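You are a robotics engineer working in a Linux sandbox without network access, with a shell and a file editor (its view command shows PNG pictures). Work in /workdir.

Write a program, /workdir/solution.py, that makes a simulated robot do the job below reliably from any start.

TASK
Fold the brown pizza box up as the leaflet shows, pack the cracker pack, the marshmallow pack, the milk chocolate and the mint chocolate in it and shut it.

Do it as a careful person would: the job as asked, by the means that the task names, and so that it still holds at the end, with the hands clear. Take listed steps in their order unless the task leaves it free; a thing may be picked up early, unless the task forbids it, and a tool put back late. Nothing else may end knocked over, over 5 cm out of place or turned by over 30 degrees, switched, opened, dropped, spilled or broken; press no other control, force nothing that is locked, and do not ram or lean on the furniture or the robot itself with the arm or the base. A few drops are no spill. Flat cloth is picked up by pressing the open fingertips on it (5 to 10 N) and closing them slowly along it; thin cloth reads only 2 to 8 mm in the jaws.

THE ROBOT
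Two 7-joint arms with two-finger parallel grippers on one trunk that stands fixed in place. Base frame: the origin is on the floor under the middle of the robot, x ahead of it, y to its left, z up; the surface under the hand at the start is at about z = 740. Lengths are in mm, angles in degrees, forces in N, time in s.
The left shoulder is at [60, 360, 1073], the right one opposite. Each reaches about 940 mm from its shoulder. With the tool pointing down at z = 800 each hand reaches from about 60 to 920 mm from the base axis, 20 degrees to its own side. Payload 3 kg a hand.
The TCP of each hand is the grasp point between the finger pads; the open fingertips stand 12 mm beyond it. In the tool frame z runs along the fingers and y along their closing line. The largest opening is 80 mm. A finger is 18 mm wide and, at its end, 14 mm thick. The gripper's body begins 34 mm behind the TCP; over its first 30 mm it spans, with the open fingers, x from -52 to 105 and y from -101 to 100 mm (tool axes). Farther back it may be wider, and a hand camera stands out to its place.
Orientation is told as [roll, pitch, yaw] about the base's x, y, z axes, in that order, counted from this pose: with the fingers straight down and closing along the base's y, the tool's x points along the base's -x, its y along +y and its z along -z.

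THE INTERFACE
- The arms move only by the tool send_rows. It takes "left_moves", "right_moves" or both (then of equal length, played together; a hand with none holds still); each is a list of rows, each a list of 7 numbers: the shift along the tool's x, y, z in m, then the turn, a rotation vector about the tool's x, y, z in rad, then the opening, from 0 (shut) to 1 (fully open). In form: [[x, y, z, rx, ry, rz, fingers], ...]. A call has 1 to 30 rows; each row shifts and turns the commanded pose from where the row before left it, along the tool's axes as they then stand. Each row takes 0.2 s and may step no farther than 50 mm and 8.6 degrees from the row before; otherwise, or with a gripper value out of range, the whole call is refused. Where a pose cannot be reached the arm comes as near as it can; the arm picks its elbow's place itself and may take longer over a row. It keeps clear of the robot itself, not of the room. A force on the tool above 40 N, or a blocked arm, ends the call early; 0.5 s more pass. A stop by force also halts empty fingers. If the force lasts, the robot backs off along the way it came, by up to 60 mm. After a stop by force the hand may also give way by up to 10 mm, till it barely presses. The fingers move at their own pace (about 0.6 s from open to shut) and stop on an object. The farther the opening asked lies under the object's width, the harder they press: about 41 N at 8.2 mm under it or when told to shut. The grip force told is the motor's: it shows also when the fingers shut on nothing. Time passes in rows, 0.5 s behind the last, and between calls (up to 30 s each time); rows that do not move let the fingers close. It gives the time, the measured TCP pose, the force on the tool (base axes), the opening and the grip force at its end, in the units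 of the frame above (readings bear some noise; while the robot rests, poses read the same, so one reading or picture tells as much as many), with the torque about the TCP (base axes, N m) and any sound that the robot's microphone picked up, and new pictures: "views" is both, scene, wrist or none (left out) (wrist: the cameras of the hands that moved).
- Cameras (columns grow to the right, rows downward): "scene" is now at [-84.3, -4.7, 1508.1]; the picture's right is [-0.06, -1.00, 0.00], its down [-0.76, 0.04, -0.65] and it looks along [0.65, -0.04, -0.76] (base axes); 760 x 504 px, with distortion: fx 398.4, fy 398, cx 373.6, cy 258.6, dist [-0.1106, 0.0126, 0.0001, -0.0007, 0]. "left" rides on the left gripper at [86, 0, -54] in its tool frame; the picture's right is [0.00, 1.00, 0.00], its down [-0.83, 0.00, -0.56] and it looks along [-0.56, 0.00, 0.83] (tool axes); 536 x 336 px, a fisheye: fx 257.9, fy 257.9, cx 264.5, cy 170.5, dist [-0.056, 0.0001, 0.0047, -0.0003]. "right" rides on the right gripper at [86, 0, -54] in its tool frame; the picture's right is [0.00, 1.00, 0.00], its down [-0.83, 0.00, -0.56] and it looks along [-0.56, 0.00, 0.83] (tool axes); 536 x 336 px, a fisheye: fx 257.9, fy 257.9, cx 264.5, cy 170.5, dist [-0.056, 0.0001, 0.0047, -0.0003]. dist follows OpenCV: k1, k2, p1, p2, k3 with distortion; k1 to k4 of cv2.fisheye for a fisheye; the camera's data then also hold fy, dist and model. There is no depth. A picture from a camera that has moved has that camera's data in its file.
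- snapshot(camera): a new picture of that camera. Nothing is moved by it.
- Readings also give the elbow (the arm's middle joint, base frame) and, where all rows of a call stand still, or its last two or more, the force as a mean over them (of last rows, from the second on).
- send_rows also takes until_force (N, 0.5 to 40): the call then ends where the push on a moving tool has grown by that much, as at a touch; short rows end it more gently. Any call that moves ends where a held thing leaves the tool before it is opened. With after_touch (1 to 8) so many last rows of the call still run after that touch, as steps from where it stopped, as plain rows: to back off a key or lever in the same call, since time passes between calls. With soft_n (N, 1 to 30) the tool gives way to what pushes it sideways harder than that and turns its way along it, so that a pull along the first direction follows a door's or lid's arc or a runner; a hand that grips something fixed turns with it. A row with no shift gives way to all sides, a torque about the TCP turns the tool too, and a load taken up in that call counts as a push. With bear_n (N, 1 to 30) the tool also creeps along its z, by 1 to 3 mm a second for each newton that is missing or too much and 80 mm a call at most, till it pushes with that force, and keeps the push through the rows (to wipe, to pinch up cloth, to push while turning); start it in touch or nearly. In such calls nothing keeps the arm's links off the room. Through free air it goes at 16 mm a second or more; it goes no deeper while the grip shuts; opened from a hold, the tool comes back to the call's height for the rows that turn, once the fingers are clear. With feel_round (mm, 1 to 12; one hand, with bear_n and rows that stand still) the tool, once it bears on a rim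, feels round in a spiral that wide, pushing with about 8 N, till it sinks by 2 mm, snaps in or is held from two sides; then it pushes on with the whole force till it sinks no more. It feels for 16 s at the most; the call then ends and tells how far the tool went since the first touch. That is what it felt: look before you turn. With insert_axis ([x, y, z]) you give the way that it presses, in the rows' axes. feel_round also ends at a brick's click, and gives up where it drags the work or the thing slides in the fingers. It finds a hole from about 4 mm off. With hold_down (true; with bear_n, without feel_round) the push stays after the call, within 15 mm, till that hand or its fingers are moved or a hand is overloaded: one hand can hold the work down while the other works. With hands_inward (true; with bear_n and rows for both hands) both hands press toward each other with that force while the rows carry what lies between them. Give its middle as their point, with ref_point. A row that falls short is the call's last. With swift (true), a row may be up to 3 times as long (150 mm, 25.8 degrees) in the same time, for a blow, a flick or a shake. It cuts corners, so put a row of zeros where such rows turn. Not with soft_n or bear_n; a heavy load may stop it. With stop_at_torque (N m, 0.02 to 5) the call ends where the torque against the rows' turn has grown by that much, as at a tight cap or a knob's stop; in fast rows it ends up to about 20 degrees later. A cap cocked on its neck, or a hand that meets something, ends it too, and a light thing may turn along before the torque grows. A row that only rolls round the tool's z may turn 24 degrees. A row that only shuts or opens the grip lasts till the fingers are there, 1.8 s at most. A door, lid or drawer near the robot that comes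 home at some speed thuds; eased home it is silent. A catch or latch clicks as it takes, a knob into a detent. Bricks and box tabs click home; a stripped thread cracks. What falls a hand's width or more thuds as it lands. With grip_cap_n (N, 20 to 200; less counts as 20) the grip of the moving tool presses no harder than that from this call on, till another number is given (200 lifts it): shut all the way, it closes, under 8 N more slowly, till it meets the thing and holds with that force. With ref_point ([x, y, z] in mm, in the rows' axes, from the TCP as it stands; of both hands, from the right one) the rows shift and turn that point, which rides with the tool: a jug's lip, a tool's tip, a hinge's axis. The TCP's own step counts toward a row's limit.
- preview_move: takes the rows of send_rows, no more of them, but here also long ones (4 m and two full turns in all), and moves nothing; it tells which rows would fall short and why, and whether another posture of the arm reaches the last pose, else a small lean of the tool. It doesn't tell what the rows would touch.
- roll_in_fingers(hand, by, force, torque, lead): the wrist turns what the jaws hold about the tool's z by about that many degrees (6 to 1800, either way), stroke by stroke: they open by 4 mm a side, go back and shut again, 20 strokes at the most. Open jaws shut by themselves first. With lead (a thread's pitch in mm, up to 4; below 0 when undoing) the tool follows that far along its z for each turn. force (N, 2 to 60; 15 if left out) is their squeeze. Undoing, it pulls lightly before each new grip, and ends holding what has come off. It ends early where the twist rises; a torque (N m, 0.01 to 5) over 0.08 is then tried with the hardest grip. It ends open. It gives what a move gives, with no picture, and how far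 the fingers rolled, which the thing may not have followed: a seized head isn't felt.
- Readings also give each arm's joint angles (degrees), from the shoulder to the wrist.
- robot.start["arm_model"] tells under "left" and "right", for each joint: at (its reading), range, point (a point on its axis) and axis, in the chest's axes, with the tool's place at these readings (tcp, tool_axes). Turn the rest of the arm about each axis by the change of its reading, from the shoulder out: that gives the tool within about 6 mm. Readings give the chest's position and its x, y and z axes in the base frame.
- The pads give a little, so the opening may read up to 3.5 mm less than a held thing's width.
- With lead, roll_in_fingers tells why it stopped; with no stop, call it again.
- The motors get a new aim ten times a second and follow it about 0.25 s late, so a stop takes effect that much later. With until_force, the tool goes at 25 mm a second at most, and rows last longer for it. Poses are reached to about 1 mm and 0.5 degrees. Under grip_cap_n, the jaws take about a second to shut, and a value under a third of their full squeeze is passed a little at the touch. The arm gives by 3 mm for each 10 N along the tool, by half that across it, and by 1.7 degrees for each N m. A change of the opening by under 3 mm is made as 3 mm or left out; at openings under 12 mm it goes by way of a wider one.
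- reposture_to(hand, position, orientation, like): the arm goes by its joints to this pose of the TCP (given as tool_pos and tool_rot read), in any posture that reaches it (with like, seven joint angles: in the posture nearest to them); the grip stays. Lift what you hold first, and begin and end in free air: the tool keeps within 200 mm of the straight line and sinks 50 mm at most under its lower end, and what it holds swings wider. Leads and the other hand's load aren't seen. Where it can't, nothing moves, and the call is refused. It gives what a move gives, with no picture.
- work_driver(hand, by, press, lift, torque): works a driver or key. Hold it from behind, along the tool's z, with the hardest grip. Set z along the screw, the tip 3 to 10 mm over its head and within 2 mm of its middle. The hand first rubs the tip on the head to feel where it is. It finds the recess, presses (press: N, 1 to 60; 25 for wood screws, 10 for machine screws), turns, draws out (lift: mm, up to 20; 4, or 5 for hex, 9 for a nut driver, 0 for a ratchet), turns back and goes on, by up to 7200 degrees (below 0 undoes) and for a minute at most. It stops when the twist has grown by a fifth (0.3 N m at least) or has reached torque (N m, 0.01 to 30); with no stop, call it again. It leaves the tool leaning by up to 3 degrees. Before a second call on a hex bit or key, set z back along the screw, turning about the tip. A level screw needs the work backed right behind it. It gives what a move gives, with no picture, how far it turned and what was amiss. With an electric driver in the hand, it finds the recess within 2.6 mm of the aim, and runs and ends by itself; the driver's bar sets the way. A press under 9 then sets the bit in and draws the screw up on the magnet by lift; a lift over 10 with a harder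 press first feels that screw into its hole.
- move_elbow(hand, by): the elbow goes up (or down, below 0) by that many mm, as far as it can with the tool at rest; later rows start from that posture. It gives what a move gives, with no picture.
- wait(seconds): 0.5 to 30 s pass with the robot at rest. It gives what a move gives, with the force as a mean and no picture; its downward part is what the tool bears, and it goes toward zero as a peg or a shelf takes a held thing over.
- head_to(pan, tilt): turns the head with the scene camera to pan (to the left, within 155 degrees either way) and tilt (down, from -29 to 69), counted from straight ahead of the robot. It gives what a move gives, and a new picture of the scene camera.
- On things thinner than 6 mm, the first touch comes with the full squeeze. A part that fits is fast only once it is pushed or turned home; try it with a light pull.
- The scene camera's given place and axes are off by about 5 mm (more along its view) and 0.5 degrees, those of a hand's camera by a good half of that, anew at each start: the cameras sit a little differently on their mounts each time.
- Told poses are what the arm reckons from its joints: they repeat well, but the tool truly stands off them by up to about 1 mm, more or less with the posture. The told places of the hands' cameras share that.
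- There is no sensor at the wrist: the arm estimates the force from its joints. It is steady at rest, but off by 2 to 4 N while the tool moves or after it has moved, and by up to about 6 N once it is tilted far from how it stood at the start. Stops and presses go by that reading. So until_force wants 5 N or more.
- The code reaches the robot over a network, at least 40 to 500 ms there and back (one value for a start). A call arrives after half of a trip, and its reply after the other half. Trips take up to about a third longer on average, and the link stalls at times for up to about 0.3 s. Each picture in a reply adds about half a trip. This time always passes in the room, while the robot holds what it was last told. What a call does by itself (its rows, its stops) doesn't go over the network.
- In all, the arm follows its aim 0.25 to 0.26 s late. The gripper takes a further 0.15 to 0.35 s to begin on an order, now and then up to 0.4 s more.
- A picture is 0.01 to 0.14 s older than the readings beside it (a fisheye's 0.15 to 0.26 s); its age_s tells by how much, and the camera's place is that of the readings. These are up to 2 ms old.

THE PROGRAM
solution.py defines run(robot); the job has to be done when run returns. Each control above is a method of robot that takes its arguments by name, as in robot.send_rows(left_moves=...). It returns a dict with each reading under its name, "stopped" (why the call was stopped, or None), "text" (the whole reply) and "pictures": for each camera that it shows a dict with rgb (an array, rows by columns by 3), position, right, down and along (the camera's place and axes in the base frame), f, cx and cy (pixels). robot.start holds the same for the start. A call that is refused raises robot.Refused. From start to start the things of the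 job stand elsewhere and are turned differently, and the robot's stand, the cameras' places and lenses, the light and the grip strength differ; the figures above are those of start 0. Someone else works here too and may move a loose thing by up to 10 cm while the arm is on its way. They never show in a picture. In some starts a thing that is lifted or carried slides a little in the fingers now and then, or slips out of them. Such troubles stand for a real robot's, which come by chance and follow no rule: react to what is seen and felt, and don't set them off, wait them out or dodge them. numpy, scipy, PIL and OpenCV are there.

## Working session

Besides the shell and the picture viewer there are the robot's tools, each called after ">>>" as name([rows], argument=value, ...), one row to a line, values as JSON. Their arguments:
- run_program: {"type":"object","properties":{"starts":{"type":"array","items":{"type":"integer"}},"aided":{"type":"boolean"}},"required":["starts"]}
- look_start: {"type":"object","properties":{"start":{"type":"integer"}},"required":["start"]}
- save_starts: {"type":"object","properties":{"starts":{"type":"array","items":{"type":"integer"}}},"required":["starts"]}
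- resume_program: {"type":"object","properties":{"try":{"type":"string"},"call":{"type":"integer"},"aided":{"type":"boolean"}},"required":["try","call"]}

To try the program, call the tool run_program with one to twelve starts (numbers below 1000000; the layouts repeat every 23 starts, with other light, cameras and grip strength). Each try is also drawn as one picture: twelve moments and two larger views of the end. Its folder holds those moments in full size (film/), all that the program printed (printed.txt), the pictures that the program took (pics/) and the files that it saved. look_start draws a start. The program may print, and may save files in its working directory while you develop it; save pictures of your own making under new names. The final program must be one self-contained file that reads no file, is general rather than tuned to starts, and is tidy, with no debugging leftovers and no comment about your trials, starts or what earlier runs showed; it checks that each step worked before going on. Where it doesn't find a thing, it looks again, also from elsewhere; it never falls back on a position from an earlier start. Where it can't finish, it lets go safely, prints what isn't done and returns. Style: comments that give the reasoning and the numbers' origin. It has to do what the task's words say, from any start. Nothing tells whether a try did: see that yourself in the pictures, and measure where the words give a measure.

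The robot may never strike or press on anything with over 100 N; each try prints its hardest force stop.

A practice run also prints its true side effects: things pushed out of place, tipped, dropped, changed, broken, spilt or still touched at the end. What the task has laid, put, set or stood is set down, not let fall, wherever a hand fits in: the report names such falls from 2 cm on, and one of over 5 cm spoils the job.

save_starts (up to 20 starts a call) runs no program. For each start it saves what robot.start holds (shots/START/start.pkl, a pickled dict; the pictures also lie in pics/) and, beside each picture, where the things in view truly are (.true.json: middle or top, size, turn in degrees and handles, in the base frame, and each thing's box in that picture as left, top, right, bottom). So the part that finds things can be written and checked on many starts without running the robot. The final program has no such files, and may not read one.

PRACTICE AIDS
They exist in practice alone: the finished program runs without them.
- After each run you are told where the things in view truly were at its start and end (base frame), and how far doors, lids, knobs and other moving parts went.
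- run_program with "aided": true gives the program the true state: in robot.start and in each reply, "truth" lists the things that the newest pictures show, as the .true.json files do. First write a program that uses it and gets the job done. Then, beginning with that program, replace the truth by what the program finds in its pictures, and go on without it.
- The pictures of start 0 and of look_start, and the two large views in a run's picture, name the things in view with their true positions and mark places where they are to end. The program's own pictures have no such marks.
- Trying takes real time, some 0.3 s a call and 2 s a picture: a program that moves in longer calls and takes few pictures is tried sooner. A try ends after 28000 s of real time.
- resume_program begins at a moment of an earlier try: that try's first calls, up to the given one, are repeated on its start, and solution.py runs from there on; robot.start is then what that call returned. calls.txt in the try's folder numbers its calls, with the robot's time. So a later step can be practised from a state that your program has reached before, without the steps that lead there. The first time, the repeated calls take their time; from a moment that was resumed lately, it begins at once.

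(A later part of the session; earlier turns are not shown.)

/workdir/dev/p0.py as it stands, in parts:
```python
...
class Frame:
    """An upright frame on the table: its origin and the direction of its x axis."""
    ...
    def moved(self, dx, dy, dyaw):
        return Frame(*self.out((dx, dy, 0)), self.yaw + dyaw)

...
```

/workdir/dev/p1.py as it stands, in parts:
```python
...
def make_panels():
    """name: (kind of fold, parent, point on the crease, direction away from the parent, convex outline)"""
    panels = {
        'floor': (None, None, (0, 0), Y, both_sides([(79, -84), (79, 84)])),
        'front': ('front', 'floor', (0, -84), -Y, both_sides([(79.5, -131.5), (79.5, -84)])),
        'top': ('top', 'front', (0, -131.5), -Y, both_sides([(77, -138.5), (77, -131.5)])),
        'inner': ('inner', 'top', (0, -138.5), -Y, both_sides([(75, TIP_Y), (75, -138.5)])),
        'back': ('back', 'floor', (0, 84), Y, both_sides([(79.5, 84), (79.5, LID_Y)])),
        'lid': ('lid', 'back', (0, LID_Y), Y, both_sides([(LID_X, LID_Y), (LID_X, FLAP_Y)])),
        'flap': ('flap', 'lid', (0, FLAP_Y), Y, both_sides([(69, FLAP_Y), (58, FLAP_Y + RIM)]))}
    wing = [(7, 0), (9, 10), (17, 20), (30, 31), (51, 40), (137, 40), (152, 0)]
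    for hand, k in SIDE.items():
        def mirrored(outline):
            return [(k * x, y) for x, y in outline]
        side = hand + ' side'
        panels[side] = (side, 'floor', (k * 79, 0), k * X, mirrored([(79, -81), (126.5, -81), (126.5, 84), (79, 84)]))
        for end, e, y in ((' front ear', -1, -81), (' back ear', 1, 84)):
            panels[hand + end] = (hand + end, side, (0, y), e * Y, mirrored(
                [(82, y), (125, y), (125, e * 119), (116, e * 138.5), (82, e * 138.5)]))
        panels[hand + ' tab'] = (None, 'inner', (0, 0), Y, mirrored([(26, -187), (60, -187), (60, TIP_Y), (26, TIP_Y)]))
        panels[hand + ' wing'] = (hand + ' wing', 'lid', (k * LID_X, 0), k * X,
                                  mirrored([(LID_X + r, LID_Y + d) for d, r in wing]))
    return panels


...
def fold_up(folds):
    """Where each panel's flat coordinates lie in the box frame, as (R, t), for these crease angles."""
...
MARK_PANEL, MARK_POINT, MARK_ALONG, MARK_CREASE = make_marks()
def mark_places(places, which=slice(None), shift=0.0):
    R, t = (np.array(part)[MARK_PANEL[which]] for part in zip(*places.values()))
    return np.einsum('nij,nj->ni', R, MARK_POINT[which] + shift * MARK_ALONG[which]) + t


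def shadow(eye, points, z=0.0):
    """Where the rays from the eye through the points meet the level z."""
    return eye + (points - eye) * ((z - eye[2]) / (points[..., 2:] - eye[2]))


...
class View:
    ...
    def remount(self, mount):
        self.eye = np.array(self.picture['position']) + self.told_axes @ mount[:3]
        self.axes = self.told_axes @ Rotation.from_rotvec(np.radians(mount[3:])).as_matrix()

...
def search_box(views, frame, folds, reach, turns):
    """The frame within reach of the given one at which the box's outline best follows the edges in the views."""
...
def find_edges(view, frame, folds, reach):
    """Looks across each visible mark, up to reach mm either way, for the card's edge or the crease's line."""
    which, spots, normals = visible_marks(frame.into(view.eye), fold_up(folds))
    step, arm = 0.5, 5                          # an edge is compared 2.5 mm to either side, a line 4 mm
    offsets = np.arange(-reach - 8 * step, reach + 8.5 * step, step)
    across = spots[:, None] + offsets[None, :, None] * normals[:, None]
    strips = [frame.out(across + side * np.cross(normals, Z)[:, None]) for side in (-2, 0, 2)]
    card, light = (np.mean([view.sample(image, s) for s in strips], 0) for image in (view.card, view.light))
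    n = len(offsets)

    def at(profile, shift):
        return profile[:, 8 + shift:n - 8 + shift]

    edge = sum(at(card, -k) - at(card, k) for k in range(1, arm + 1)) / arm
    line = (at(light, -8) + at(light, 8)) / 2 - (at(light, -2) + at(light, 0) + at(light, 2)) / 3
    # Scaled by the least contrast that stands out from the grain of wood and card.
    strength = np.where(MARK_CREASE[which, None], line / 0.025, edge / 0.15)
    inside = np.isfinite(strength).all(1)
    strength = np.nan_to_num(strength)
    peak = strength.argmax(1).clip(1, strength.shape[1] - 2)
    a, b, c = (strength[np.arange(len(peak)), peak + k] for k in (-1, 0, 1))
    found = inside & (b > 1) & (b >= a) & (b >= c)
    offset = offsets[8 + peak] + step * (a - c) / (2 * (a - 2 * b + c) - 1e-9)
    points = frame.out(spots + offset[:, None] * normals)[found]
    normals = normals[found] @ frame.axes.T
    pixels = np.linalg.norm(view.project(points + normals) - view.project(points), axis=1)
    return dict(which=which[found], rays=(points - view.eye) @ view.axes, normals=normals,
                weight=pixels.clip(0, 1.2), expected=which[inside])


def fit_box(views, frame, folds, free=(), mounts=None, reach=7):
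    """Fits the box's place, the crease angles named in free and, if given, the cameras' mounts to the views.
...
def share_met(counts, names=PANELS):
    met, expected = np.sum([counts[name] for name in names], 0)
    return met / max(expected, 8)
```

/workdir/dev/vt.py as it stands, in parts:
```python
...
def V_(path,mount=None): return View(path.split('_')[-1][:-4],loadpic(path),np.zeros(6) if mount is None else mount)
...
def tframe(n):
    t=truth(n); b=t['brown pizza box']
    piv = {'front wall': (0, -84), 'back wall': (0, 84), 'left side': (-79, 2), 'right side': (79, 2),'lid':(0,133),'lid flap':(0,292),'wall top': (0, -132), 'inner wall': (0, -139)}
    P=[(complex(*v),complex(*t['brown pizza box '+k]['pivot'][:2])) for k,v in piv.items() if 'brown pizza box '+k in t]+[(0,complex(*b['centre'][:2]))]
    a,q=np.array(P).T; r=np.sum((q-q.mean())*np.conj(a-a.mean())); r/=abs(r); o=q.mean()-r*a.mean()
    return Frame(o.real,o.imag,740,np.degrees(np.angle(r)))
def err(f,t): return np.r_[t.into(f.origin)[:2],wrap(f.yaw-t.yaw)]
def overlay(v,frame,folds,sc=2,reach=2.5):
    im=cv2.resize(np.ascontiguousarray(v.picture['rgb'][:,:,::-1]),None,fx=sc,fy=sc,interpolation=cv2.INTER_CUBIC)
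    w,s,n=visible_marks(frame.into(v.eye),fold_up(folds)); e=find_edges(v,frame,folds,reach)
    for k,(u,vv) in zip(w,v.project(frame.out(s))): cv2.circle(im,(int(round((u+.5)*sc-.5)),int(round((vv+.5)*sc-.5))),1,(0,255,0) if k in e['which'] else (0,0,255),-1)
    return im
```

```bash
cd /workdir; cat > /tmp/t2.py <<'E'
exec(open('/workdir/dev/vt.py').read())
ims=[]; acc={}
for n in (0,13,6,4,11,17):
    fs=sorted(glob.glob(f'/workdir/runs/043_start{n}/pics/*.png')); vs=[V_(f) for f in fs if 'scene' not in f and '000' not in f]
    T=tframe(n); t0=time.time()
    f=search_box(vs[:2],T.moved(20,-30,5),{},120,np.arange(-30,31,2.5)); t1=time.time()
    g,_,c=fit_box(vs[:2],f,{}); print(n,'uncal',err(f,T),err(g,T),round(share_met(c),2),round(t1-t0,1))
    M={h:np.zeros(6) for h in HANDS}; t1=time.time()
    g,_,c=fit_box(vs[:6],g,{},mounts=M); print('  cal',err(g,T),round(share_met(c),2),M['left'],M['right'],round(time.time()-t1,1))
    for v in vs: v.remount(M[v.name])
    print('  single',*[err(fit_box([v],g,{})[0],g) for v in vs])
    if n in (0,6): ims.append(np.hstack([overlay(vs[k],g,{},1.5) for k in (0,3)])); ims.append(np.hstack([overlay(vs[k],g,{},1.5) for k in (4,7)]))
    pl=fold_up({})
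    for v in vs:
        e=find_edges(v,g,{},3); m=-np.sum(e['normals']*(shadow(v.eye,g.out(mark_places(pl,e['which'])),740)-shadow(v.eye,v.eye+e['rays']@v.axes.T,740)),1)
        for w,mm,nn in zip(e['which'],m,e['normals']@g.axes):
            p=MARK_POINT[w]; d=MARK_ALONG[w]; nm=np.cross(d,Z); nm*=np.sign(nm@nn)
            if MARK_CREASE[w] and nm.sum()<0: nm=-nm; mm=-mm
            acc.setdefault((list(PANELS)[MARK_PANEL[w]],tuple(np.round(nm[:2],1)+0),round(float(nm@p),1),'C' if MARK_CREASE[w] else p[2]),[]).append(mm)
cv2.imwrite('/tmp/a.png',np.vstack(ims))
for k,v in sorted(acc.items(),key=str):
    if len(v)>40: print(k[0],*map(float,k[1]),k[2],k[3],len(v),'%.2f'%np.median(v),end=' | ')
E
python3 /tmp/t2.py
```

```text
0 uncal [-0.81  1.31  0.  ] [-0.33  0.29  0.2 ] 0.75 0.3
  cal [-0.06  0.71 -0.24] 0.72 [-0.13 -2.23  0.16 -0.27  0.01  0.25] [ 0.48 -0.32 -0.99  0.17  0.06  0.21] 0.6
  single [-0.29 -0.73  0.04] [0.42 0.29 0.15] [-0.13  0.48  0.04] [-0.43  0.96 -0.09] [ 0.51 -0.94  0.06] [ 0.03 -0.14 -0.06] [ 0.1  -0.69 -0.01] [0.62 0.04 0.14]
13 uncal [-0.81  1.31  0.  ] [0.43 1.12 0.66] 0.49 0.2
  cal [ 0.02 -0.1   0.29] 0.76 [-2.3  -3.24 -0.61 -0.16  0.44 -0.27] [-0.1  -1.42 -1.28 -0.05  0.19 -0.15] 0.6
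  single [-0.14 -0.1   0.05] [0.16 0.07 0.05] [ 0.24  0.37 -0.03] [-0.35 -0.36 -0.02] [0.75 0.33 0.15] [-0.53 -0.3  -0.15] [-0.27 -0.25  0.1 ] [0.3  0.36 0.03]
6 uncal [-3.53 -1.94  0.  ] [-2.19  3.79  0.1 ] 0.47 0.2
  cal [-0.33  0.1   0.63] 0.74 [-2.38  0.95 -4.66 -0.25  0.63 -0.36] [-0.11 -1.75  2.64 -0.15  0.28 -0.59] 0.6
  single [ 0.26 -0.45 -0.01] [0.16 0.55 0.07] [-0.14 -0.03  0.02] [-0.48 -0.08 -0.12] [0.04 0.3  0.01] [ 0.11 -0.11  0.04] [ 0.84 -0.4   0.01] [-0.15  0.37  0.17]
4 uncal [-3.8   1.04  0.  ] [0.07 6.53 0.34] 0.45 0.3
  cal [-1.17  0.26  0.21] 0.65 [ 0.65  1.78 11.71  0.26  0.05  0.1 ] [ 0.83  3.04  4.34 -0.13  0.14 -0.12] 0.6
  single [-0.36 -0.22  0.03] [0.13 0.48 0.16] [-0.12  0.49 -0.08] [ 0.22  1.02 -0.11] [ 0.17 -1.12  0.03] [0.57 0.29 0.07] [-0.4   0.01 -0.02] [0.13 0.64 0.16]
11 uncal [2.18 1.57 0.  ] [-0.71 -0.04  0.16] 0.37 0.3
  cal [ 0.79 -0.82  0.29] 0.71 [ 4.6  -3.26  2.29 -0.27 -0.04 -0.12] [ 1.48  2.79 -1.66 -0.06 -0.01 -0.24] 0.6
  single [ 0.17  0.7  -0.06] [ 0.09 -1.23  0.02] [0.2  0.15 0.03] [-0.03 -0.86 -0.13] [-0.15  0.59  0.07] [-0.37 -1.38 -0.04] [-0.27  0.72 -0.  ] [-0.04 -0.97 -0.01]
17 uncal [-3.8   1.04  0.  ] [-1.58  0.47 -0.02] 0.41 0.3
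  cal [0.22 0.73 0.04] 0.76 [-3.14  1.09  0.03 -0.22  0.49 -0.05] [ 1.38 -0.27  5.36  0.29 -0.16 -0.19] 0.6
  single [ 0.08 -0.18  0.01] [0.37 0.22 0.15] [-0.05  0.05  0.03] [-0.41 -0.01 -0.2 ] [-0.03  0.04 -0.04] [ 0.08 -0.08  0.04] [ 0.59 -0.37  0.1 ] [-1.1   0.22  0.13]
back 0.0 1.0 84.0 C 1122 0.84 | flap -1.0 0.3 144.0 -1.5 58 -0.21 | flap -1.0 0.3 144.0 1.5 121 0.79 | flap 0.0 1.0 292.0 C 478 -0.35 | flap 0.0 1.0 332.0 1.5 312 0.31 | flap 1.0 0.3 144.0 -1.5 93 -0.46 | flap 1.0 0.3 144.0 1.5 62 0.49 | front 0.0 1.0 -84.0 C 568 -0.38 | inner -1.0 0.0 75.0 -1.5 119 -1.08 | inner -1.0 0.0 75.0 1.5 124 0.14 | inner 0.0 -1.0 184.0 -1.5 158 -0.20 | inner 0.0 -1.0 184.0 1.5 342 0.34 | inner 1.0 0.0 75.0 -1.5 140 -0.43 | inner 1.0 0.0 75.0 1.5 182 -0.45 | left back ear -0.9 0.4 163.4 1.5 98 -0.68 | left back ear -1.0 0.0 125.0 -1.5 80 -0.38 | left back ear -1.0 0.0 125.0 1.5 144 0.28 | left back ear 0.0 1.0 138.5 -1.5 46 -1.44 | left back ear 0.0 1.0 138.5 1.5 120 -0.79 | left front ear -0.9 -0.4 163.4 -1.5 49 -0.27 | left front ear -0.9 -0.4 163.4 1.5 75 0.12 | left front ear -1.0 0.0 125.0 -1.5 96 -0.56 | left front ear -1.0 0.0 125.0 1.5 168 -0.00 | left front ear 0.0 -1.0 138.5 -1.5 78 0.19 | left front ear 0.0 -1.0 138.5 1.5 116 1.36 | left side -1.0 0.0 126.5 -1.5 432 -0.20 | left side -1.0 0.0 126.5 1.5 691 0.54 | left side 1.0 0.0 -79.0 C 994 0.05 | left tab 0.0 -1.0 187.0 -1.5 51 -0.58 | left tab 0.0 -1.0 187.0 1.5 117 -0.03 | left wing -0.4 0.9 293.0 1.5 188 0.20 | left wing -0.8 -0.6 -24.8 1.5 47 -0.51 | left wing -0.9 -0.4 32.8 1.5 66 -0.32 | left wing -1.0 0.0 114.5 -1.5 201 -0.78 | left wing -1.0 0.0 114.5 1.5 353 0.35 | left wing 1.0 0.0 -74.5 C 773 0.31 | lid 0.0 1.0 133.0 C 905 -0.15 | right back ear 0.0 1.0 138.5 1.5 113 -1.19 | right back ear 0.9 0.4 163.4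 -1.5 65 -1.43 | right back ear 0.9 0.4 163.4 1.5 64 -0.71 | right back ear 1.0 0.0 125.0 -1.5 101 -0.47 | right back ear 1.0 0.0 125.0 1.5 130 0.35 | right front ear 0.0 -1.0 138.5 -1.5 85 0.70 | right front ear 0.0 -1.0 138.5 1.5 111 1.27 | right front ear 0.9 -0.4 163.4 1.5 108 0.25 | right front ear 1.0 0.0 125.0 -1.5 117 -0.21 | right front ear 1.0 0.0 125.0 1.5 169 -0.12 | right side 1.0 0.0 126.5 -1.5 564 -0.06 | right side 1.0 0.0 126.5 1.5 684 0.55 | right side 1.0 0.0 79.0 C 1093 -0.16 | right tab 0.0 -1.0 187.0 -1.5 58 -0.57 | right tab 0.0 -1.0 187.0 1.5 145 0.09 | right wing 0.4 0.9 293.0 -1.5 55 -0.03 | right wing 0.4 0.9 293.0 1.5 165 0.08 | right wing 0.8 -0.6 -24.8 1.5 45 -0.37 | right wing 0.9 -0.4 32.8 -1.5 55 -1.28 | right wing 0.9 -0.4 32.8 1.5 72 -0.05 | right wing 1.0 0.0 114.5 -1.5 282 -0.52 | right wing 1.0 0.0 114.5 1.5 243 0.24 | right wing 1.0 0.0 74.5 C 850 -0.05 | 
```

View /tmp/a.png

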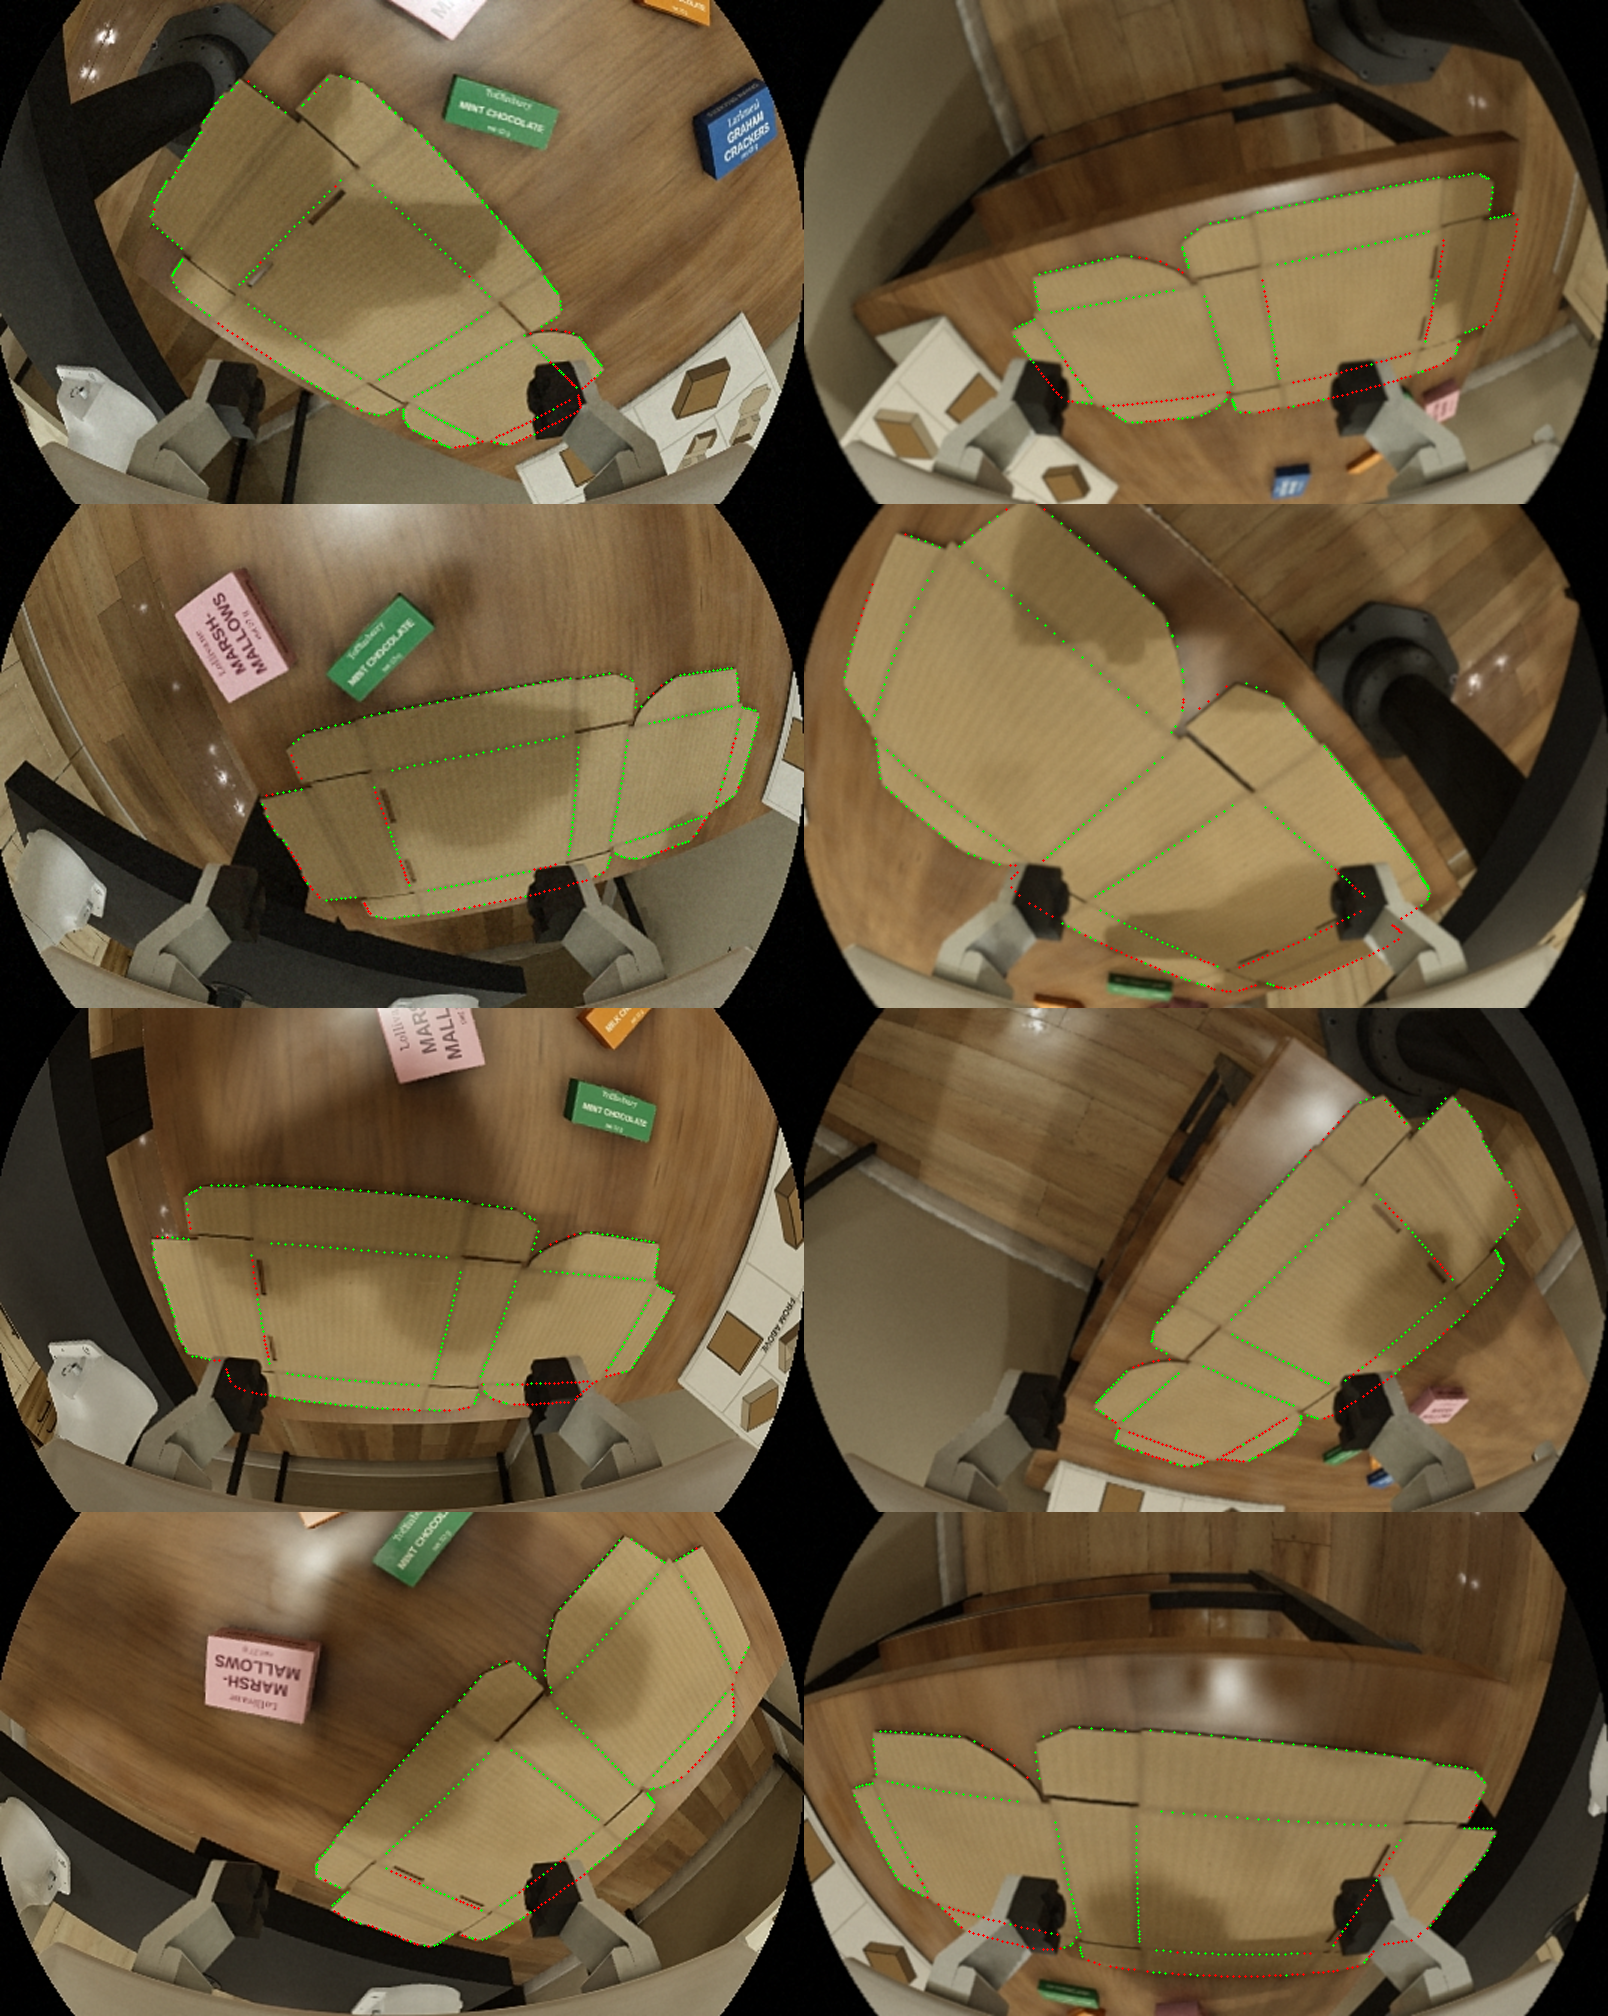

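```bash
cd /workdir; python3 - <<'E'
s=open('dev/p1.py').read()
s=s.replace("[(82, y), (125, y), (125, e * 119), (116, e * 138.5), (82, e * 138.5)]","[(82, y), (125, y), (125, e * 119 - 1), (116, e * 138.5 - 1), (82, e * 138.5 - 1)]")
s=s.replace("""    points = frame.out(spots + offset[:, None] * normals)[found]
""","""    # The card's cut face is darker than its top, so a lower edge shows 0.5 mm too far in, an upper one too far out.
    offset -= np.where(MARK_CREASE[which], 0, MARK_POINT[which, 2] / 3)
    points = frame.out(spots + offset[:, None] * normals)[found]
""")
open('dev/p1.py','w').write(s)
E
cat > /tmp/t2.py <<'E'
exec(open('/workdir/dev/vt.py').read())
for n in (0,13,6,4,11,17):
    fs=sorted(glob.glob(f'/workdir/runs/043_start{n}/pics/*.png')); T=tframe(n)
    for sel in ([0,1,2,3,4,5],[2,3,4,5],[2,3,4,5,6,7],range(8)):
        vs=[V_(f) for f in fs if 'scene' not in f and '000' not in f]
        M={h:np.zeros(6) for h in HANDS}
        g,_,c=fit_box([vs[k] for k in sel],T.moved(2,2,0.5),{},mounts=M,reach=12); print(n,'cal',err(g,T),round(share_met(c),2),M['left'],M['right'])
    for k in (0.98,0.99,1,1.01,1.02):
        vs=[V_(f) for f in fs if 'scene' not in f and '000' not in f]; out=[]
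        for v in vs: v.picture['f']*=k; v.picture['fy']*=k
        for h in HANDS:
            m={h:M[h].copy()}; _,_,c=fit_box([v for v in vs if v.name==h],g,{},mounts=m); out.append(round(float(share_met(c)),2))
        print(k,out,end=' ')
    print()
E
python3 /tmp/t2.py
```

```text
0 cal [-0.03  0.85 -0.19] 0.73 [-0.1  -1.78 -0.31 -0.22  0.    0.2 ] [-0.03 -0.26 -1.48  0.15  0.15  0.16]
0 cal [ 0.05  1.   -0.23] 0.72 [ 0.47 -1.52 -0.84 -0.13 -0.05  0.24] [ 0.28 -0.87 -2.03  0.1   0.16  0.17]
0 cal [-0.04  0.82 -0.17] 0.71 [ 0.39 -1.3  -0.51 -0.1  -0.04  0.2 ] [-0.51  0.14 -1.81  0.22  0.23  0.19]
0 cal [-0.15  0.75 -0.16] 0.71 [ 0.37 -1.75 -0.15 -0.2  -0.05  0.19] [-0.41  0.34 -1.56  0.23  0.18  0.2 ]
0.98 [0.67, 0.65] 0.99 [0.73, 0.69] 1 [0.74, 0.72] 1.01 [0.73, 0.74] 1.02 [0.69, 0.72] 
13 cal [0.11 0.05 0.3 ] 0.77 [-2.44 -3.08 -0.93 -0.16  0.45 -0.29] [ 0.17 -1.19 -1.68 -0.04  0.17 -0.17]
13 cal [0.11 0.07 0.3 ] 0.75 [-2.43 -3.5  -1.02 -0.23  0.46 -0.29] [ 0.33 -1.77 -1.7  -0.12  0.15 -0.17]
13 cal [0.17 0.13 0.32] 0.72 [-2.89 -2.91 -1.29 -0.12  0.51 -0.3 ] [-0.11 -1.12 -1.58 -0.02  0.21 -0.17]
13 cal [0.16 0.09 0.33] 0.74 [-2.78 -2.83 -1.15 -0.11  0.49 -0.31] [-0.14 -0.96 -1.67  0.    0.22 -0.17]
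0.98 [0.61, 0.73] 0.99 [0.65, 0.79] 1 [0.68, 0.81] 1.01 [0.68, 0.8] 1.02 [0.64, 0.78] 
6 cal [-0.43  0.31  0.61] 0.75 [-2.49  1.23 -4.95 -0.22  0.65 -0.37] [-0.48 -1.68  2.22 -0.16  0.32 -0.57]
6 cal [-0.41  0.31  0.58] 0.75 [-2.28  1.91 -5.03 -0.13  0.59 -0.37] [-0.49 -1.63  2.29 -0.15  0.31 -0.55]
6 cal [-0.47  0.36  0.57] 0.72 [-1.93  0.76 -4.99 -0.28  0.57 -0.37] [-0.37 -1.35  2.31 -0.12  0.3  -0.53]
6 cal [-0.53  0.33  0.62] 0.73 [-2.23  0.2  -4.67 -0.36  0.64 -0.38] [-0.47 -1.33  2.21 -0.13  0.34 -0.56]
0.98 [0.71, 0.56] 0.99 [0.76, 0.67] 1 [0.77, 0.71] 1.01 [0.77, 0.72] 1.02 [0.74, 0.71] 
4 cal [-1.17  0.45  0.12] 0.66 [ 1.29  1.79 11.17  0.25 -0.06  0.15] [ 1.14  3.92  3.82 -0.02  0.13 -0.01]
4 cal [-1.07  0.4   0.02] 0.65 [ 2.13  1.52 11.12  0.25 -0.12  0.25] [ 1.52  4.47  3.98  0.09  0.09 -0.04]
4 cal [-1.02  0.79  0.11] 0.61 [ 0.42  2.91 11.02  0.42  0.05  0.13] [ 1.41  3.24  4.08 -0.12  0.08  0.01]
4 cal [-1.03  0.61  0.16] 0.63 [ 0.53  2.67 11.16  0.36  0.02  0.1 ] [ 1.27  3.49  4.04 -0.09  0.1   0.  ]
0.98 [0.64, 0.58] 0.99 [0.66, 0.6] 1 [0.68, 0.61] 1.01 [0.68, 0.62] 1.02 [0.67, 0.6] 
11 cal [ 0.86 -0.87  0.27] 0.7 [ 4.43 -3.32  2.03 -0.29 -0.01 -0.12] [ 2.1   3.22 -2.23 -0.02 -0.07 -0.21]
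11 cal [ 0.88 -0.96  0.28] 0.71 [ 4.12 -3.78  2.44 -0.38  0.02 -0.11] [ 2.05  3.48 -2.26  0.   -0.06 -0.25]
11 cal [ 0.84 -0.9   0.29] 0.68 [ 4.26 -3.31  2.   -0.3  -0.01 -0.14] [ 1.94  3.06 -2.2  -0.05 -0.06 -0.24]
11 cal [ 0.82 -0.86  0.29] 0.69 [ 4.24 -3.25  1.88 -0.27  0.01 -0.13] [ 1.91  3.05 -2.32 -0.03 -0.05 -0.22]
0.98 [0.63, 0.69] 0.99 [0.68, 0.73] 1 [0.7, 0.73] 1.01 [0.7, 0.73] 1.02 [0.68, 0.72] 
17 cal [0.09 0.91 0.04] 0.77 [-3.15  1.44 -0.3  -0.18  0.49 -0.08] [ 1.13  0.11  5.04  0.31 -0.13 -0.18]
17 cal [0.08 0.89 0.01] 0.76 [-2.94  1.59 -0.38 -0.16  0.45 -0.06] [ 1.11 -0.03  5.    0.31 -0.14 -0.19]
17 cal [0.07 0.85 0.01] 0.72 [-2.85  0.96 -0.32 -0.24  0.44 -0.04] [ 1.03 -0.45  4.98  0.26 -0.12 -0.2 ]
17 cal [0.09 0.87 0.04] 0.74 [-2.99  0.96 -0.25 -0.25  0.47 -0.06] [ 1.06 -0.4   5.08  0.25 -0.12 -0.19]
0.98 [0.68, 0.51] 0.99 [0.74, 0.7] 1 [0.75, 0.73] 1.01 [0.75, 0.73] 1.02 [0.72, 0.73] 
```

```bash
cd /workdir; ls runs/031_start17/pics runs/038_start17/pics runs/039_start17/pics | grep png | tr '\n' ' '; head -30 runs/023_start17/printed.txt | cut -c1-200; head -24 runs/038_start17/printed.txt | cut -c1-220
```

```text
181_scene.png 182_left.png 183_scene.png 227_scene.png 234_left.png 237_left.png 243_left.png 246_left.png 210_scene.png 211_left.png 212_scene.png 226_left.png 229_left.png 232_left.png 238_left.png 241_left.png 242_scene.png 243_left.png 248_left.png 250_scene.png 251_left.png 262_right.png 265_right.png 268_right.png 274_right.png 277_right.png 280_scene.png 281_left.png 321_scene.png 322_left.png 327_left.png 331_right.png 336_right.png 337_left.png 341_right.png 342_scene.png 346_left.png 348_left.png 349_scene.png 351_left.png 352_scene.png 355_left.png 356_scene.png 358_left.png 359_scene.png 361_left.png 362_scene.png 364_left.png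 365_scene.png 367_left.png 368_scene.png 370_left.png 372_left.png 373_scene.png 375_left.png 376_scene.png 253_left.png 254_left.png 255_scene.png 267_right.png 270_right.png 273_right.png 278_right.png 281_right.png 284_scene.png 285_left.png 329_scene.png 330_left.png 335_left.png 340_right.png 345_right.png 346_left.png 349_right.png 350_scene.png 352_left.png 353_scene.png 355_left.png 356_scene.png 359_left.png 360_scene.png 362_left.png 363_scene.png 365_left.png 366_scene.png 368_left.png 371_left.png 372_scene.png 374_left.png 375_right.png 376_scene.png 378_left.png 379_right.png 380_scene.png 382_left.png 383_right.png 384_scene.png 386_left.png 387_right.png 388_scene.png 390_left.png 391_scene.png 393_left.png 394_scene.png 396_left.png 397_scene.png 400_left.png 401_scene.png [ 446.3 -140.6  740. ] -92.3421510088095
lift t12 [-10, 0, 0] [10, -1, 0]  ([0, 1, 4], 0, 0)
carried t13 [-8, -1, 0] [8, 0, -2]  ([0, 1, 4], 0, 0)
[ 491.5 -103.   740. ] -89.83033385744406
sides t46 [-6, 0, 6] [5, 0, 4] LBE=-7 LFE=-7 LS=139 RBE=-7 RFE=-7 RS=140 ([1, 2, 0], 0, 0)
rest t50 [-1, 0, 0] [1, -1, 0] LS=81 RS=81 ([1, 2, 0], 0, 0)
   SHORT 46 ['left hand out of reach, approached as far as the arm can: row 1 (row 1: the arm would meet the other arm; short by 19.0 mm and 0.0 degrees)']
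rest t75 [-1, -1, 1] [1, 0, -1] LFE=89 LS=80 RBE=84 RS=81 ([-2, 0, 0], 1, 0)
rest t102 [-1, 1, 1] [0, -1, 0] LBE=87 LFE=87 LS=81 RBE=84 RFE=84 RS=80 ([-1, 1, 0], 0, 0)
all t103 [-1, 1, 1] [0, 0, -1] LBE=87 LFE=87 LS=81 RFE=84 RS=80 ([0, 1, 0], 0, 0)
hold t109 [-1, 0, 1] [3, -5, 15]  
60 t122 [-1, -3, 2] [2, 4, 13] FW=51 IW=9 LFE=87 RFE=84 WT=10 ([1, 4, 0], 0, 0)
99 t129 [-2, -2, 2] [2, 3, 13] FW=91 IW=10 LFE=97 RFE=96 WT=12 ([0, 5, 0], 0, 0)
rest t132 [-1, 0, 2] [2, 2, 14] FW=50 LFE=87 RBE=84 RFE=84 ([0, 4, 0], 0, 0)
grip 2.4 t138 [-2, -1, 3] [2, 3, 13] FW=52 IW=3 LFE=87 RFE=84 WT=2 ([0, 4, 0], 0, 0)
(55, 100) t141 [-4, -1, 7] [2, 1, 13] FW=55 IW=30 LFE=87 RFE=84 WT=14 ([1, 3, 0], 0, 0)
(40, 128) t144 [-1, -3, 6] [2, 1, 13] FW=41 IW=76 LFE=87 RFE=84 WT=13 ([1, 3, 0], 0, 0)
rest t152 [-1, -1, 0] [2, 1, 13] FW=48 IW=42 LFE=87 RFE=84 ([1, 3, 0], 0, 0)
(76, 140) t156 [-2, -2, 3] [2, 0, 13] FW=79 IW=59 LFE=87 RBE=84 RFE=87 WT=5 ([1, 3, 0], 0, 0)
(90, 180) t160 [-3, -7, 13] [3, 1, 12] FW=93 IW=78 LFE=108 LS=81 RFE=105 WT=13 ([1, 3, 0], 0, 0)
40 t162 [-7, -2, 30] [3, 1, 12] FW=93 IW=81 LFE=108 LS=81 RFE=105 WT=14 ([1, 3, 0], 0, 0)
   STOP row 4 (left hand): F passed its limit at 42 N (); the commanded pose is now the measured one
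30 t163 [0, 0, 3] [1, 1, 1] FW=91 IW=87 LFE=93 LS=82 RFE=93 WT=10 ([1, 5, 0], 0, 0)
22 t167 [-2, 3, 23] [1, 0, 2] FW=91 IW=108 LFE=91 RFE=91 WT=24 ([1, 5, 0], 0, 0)
28 t169 [0, 1, 8] [1, -2, 3] FW=90 IW=113 LFE=91 RFE=91 RS=86 WT=33 ([1, -5, 0], 0, 0)
18 t172 [1, 2, 3] [1, -2, 3] FW=90 IW=123 LFE=90 RFE=90 RS=87 WT=38 ([1, -5, 0], 0, 0)
pinch 10.6 t174 [-3, -4, 2] [1, 1, 2] FW=90 IW=122 LFE=90 RFE=90 RS=88 WT=54 ([1, -4, 0], 0, 0)
[]
open t176 [-2, 1, 1] [1, 0, 3] FW=89 IW=111 LFE=89 RFE=90 RS=87 WT=39 ([1, -4, 0], 0, 0)
rest t177 [-2, 0, 1] [2, -1, 3] FW=53 IW=71 LFE=87 RFE=84 WT=25 ([1, -5, 0], 0, 0)
[ 490.6 -104.1  740. ] -89.39473689105701
lift t243 [-24, 0, 1] [24, -2, 0] LBE=87 LLW=8 LS=89 RBE=84 RLW=9 RS=89 ([-1, 3, 0], -1, 0)
55 t248 [-13, 4, 9] [13, -5, 10] LBE=87 LLW=59 LS=89 RBE=84 RLW=58 RS=89 ([-1, 4, 0], -1, 0)
rest t251 [-2, 1, 1] [0, -1, -1] LBE=87 LLW=26 LS=89 RBE=84 RLW=26 RS=89 ([-1, 2, 0], -1, 0)
peak t264 [-4, -1, 3] [3, 1, 0] LBE=87 LLW=152 LS=89 RBE=84 RLW=156 RS=89 ([0, 3, 0], -1, 0)
rest t268 [-1, 0, 1] [0, 0, -1] LBE=87 LLW=87 LS=89 RBE=84 RLW=90 RS=89 ([1, 3, 0], -1, 0)
[ 492.8 -104.9  740. ] -89.61429844939234
clamp 9.2 t274 [0, 1, 2] [1, 0, 0] FW=90 IW=94 LFE=90 LS=89 RBE=84 RLW=90 RS=89 WT=86 ([0, 1, 0], 0, 0)
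[ 467.  -105.1  740. ] -89.54918256589187
lift t293 [-2, -19, 3] [0, 22, 3] FW=90 IW=94 LBE=87 LFE=90 LLW=87 LS=89 LF=23 RLW=90 RS=89 WT=86 ([2, -7, 0], 0, 0)
55 t298 [-1, -12, 3] [0, 7, 5] FW=90 IW=94 LFE=90 LLW=87 LS=89 LF=59 RLW=90 RS=89 WT=86 ([1, -4, 0], 0, 0)
rest t301 [0, 0, 1] [-1, 0, -1] FW=90 IW=94 LBE=87 LFE=90 LLW=87 LS=89 LF=27 RLW=90 RS=89 WT=86 ([0, 1, 0], 0, 0)
peak t316 [-1, 0, 2] [0, -2, 0] FW=90 IW=94 LFE=90 LLW=87 LS=89 LF=171 RLW=90 RS=89 WT=86 ([0, 1, 0], 0, 0)
rest t320 [-1, -1, 3] [1, 0, -2] FW=90 IW=94 LFE=90 LLW=87 LS=89 LF=100 RLW=90 RS=89 WT=86 ([0, 1, 0], 0, 0)
[ 467.3 -105.3  740. ] -89.64668589069161
   grip cracker pack 53.9 21.9
put cracker pack t340 [-1, -1, 1] [0, -1, -2]  
   grip marshmallow pack 50.6 21.6
put marshmallow pack t356 [-1, 1, 3] [0, -1, -1]  
   grip milk chocolate 29.3 22.2
put milk chocolate t372 [-2, 0, 0] [1, 0, -1]  
   grip mint chocolate 29.3 21.5
   STOP row 7 (left hand): the held thing left the tool; the commanded pose is now the measured one 
put mint chocolate t386 [-2, 1, 1] [0, -1, -1]  
```

```bash
cd /workdir; cat > /tmp/t3.py <<'E'
exec(open('/workdir/dev/vt.py').read())
M={'left':vec(-3,1,-0.25,-0.25,0.47,-0.06),'right':vec(1.06,-0.4,5.08,0.25,-0.12,-0.19),'scene':np.zeros(6)}
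def L(run,*names): return [V_(f'/workdir/runs/{run}_start17/pics/{n}.png',M[n[4:]]) for n in names]
sides={h+' side':81 for h in HANDS}; ears={h+e:86 for h in HANDS for e in (' front ear',' back ear')}
lock={**ears,**{h+' side':89 for h in HANDS},'front':90,'top':86,'inner':94}; wings={h+' wing':88 for h in HANDS}
ims=[]
for vs,T,folds,free in ((L('023','073_left','074_right'),Frame(492.5,-103,740,-89.8),{**sides,**ears},list(sides)),(L('023','094_left'),Frame(495.5,-103,740,-89.8),{**sides,**ears,'front':50},['front']),
   (L('038','211_left'),Frame(490.6,-104.1,740,-89.4),lock,[]),(L('038','241_left'),Frame(492.8,-104.9,740,-89.6),{**lock,**wings},list(wings)),(L('038','281_left'),Frame(467.3,-105.3,740,-89.6),{**lock,**wings,'flap':100},list(wings)),(L('038','280_scene'),Frame(467.3,-105.3,740,-89.6),{**lock,**wings,'flap':100},[])):
    f=search_box(vs,T.moved(10,-30,5),folds,120,np.arange(-30,31,2.5))
    g,a,c=fit_box(vs,f,folds); g2,a,c2=fit_box(vs,g,folds,free); print(err(f,T),err(g,T),err(g2,T),round(share_met(c),2),round(share_met(c2),2),[round(a[k]) for k in free])
    ims+=[overlay(v,g2,a,1.5)[:504,:804] for v in vs]
ims.append(ims[0]*0)
cv2.imwrite('/tmp/a.png',np.vstack([np.hstack(ims[i:i+2]) for i in range(0,6,2)]))
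E
python3 /tmp/t3.py
```

```text
[-1.58 -0.9   0.  ] [-2.13 -1.37 -0.09] [-1.94 -1.41 -0.08] 0.47 0.45 [86, 130]
[-100.43  -75.8     0.  ] [-101.68  -75.4     0.47] [-101.52  -78.61    0.61] 0.09 0.1 [52]
[4.14 2.61 0.  ] [1.43 1.2  0.26] [1.44 1.2  0.27] 0.6 0.59 []
[10.37  0.15  2.5 ] [ 3.7  -0.44  1.45] [ 3.7  -0.41  1.47] 0.52 0.51 [92, 88]
[  10.71 -141.36    0.  ] [  14.01 -138.45    2.31] [  14.08 -138.5     2.06] 0.18 0.16 [72, 125]
[-35.39  41.32  10.  ] [-35.91  39.97  10.5 ] [-36.09  39.87  10.52] 0.14 0.16 []
```

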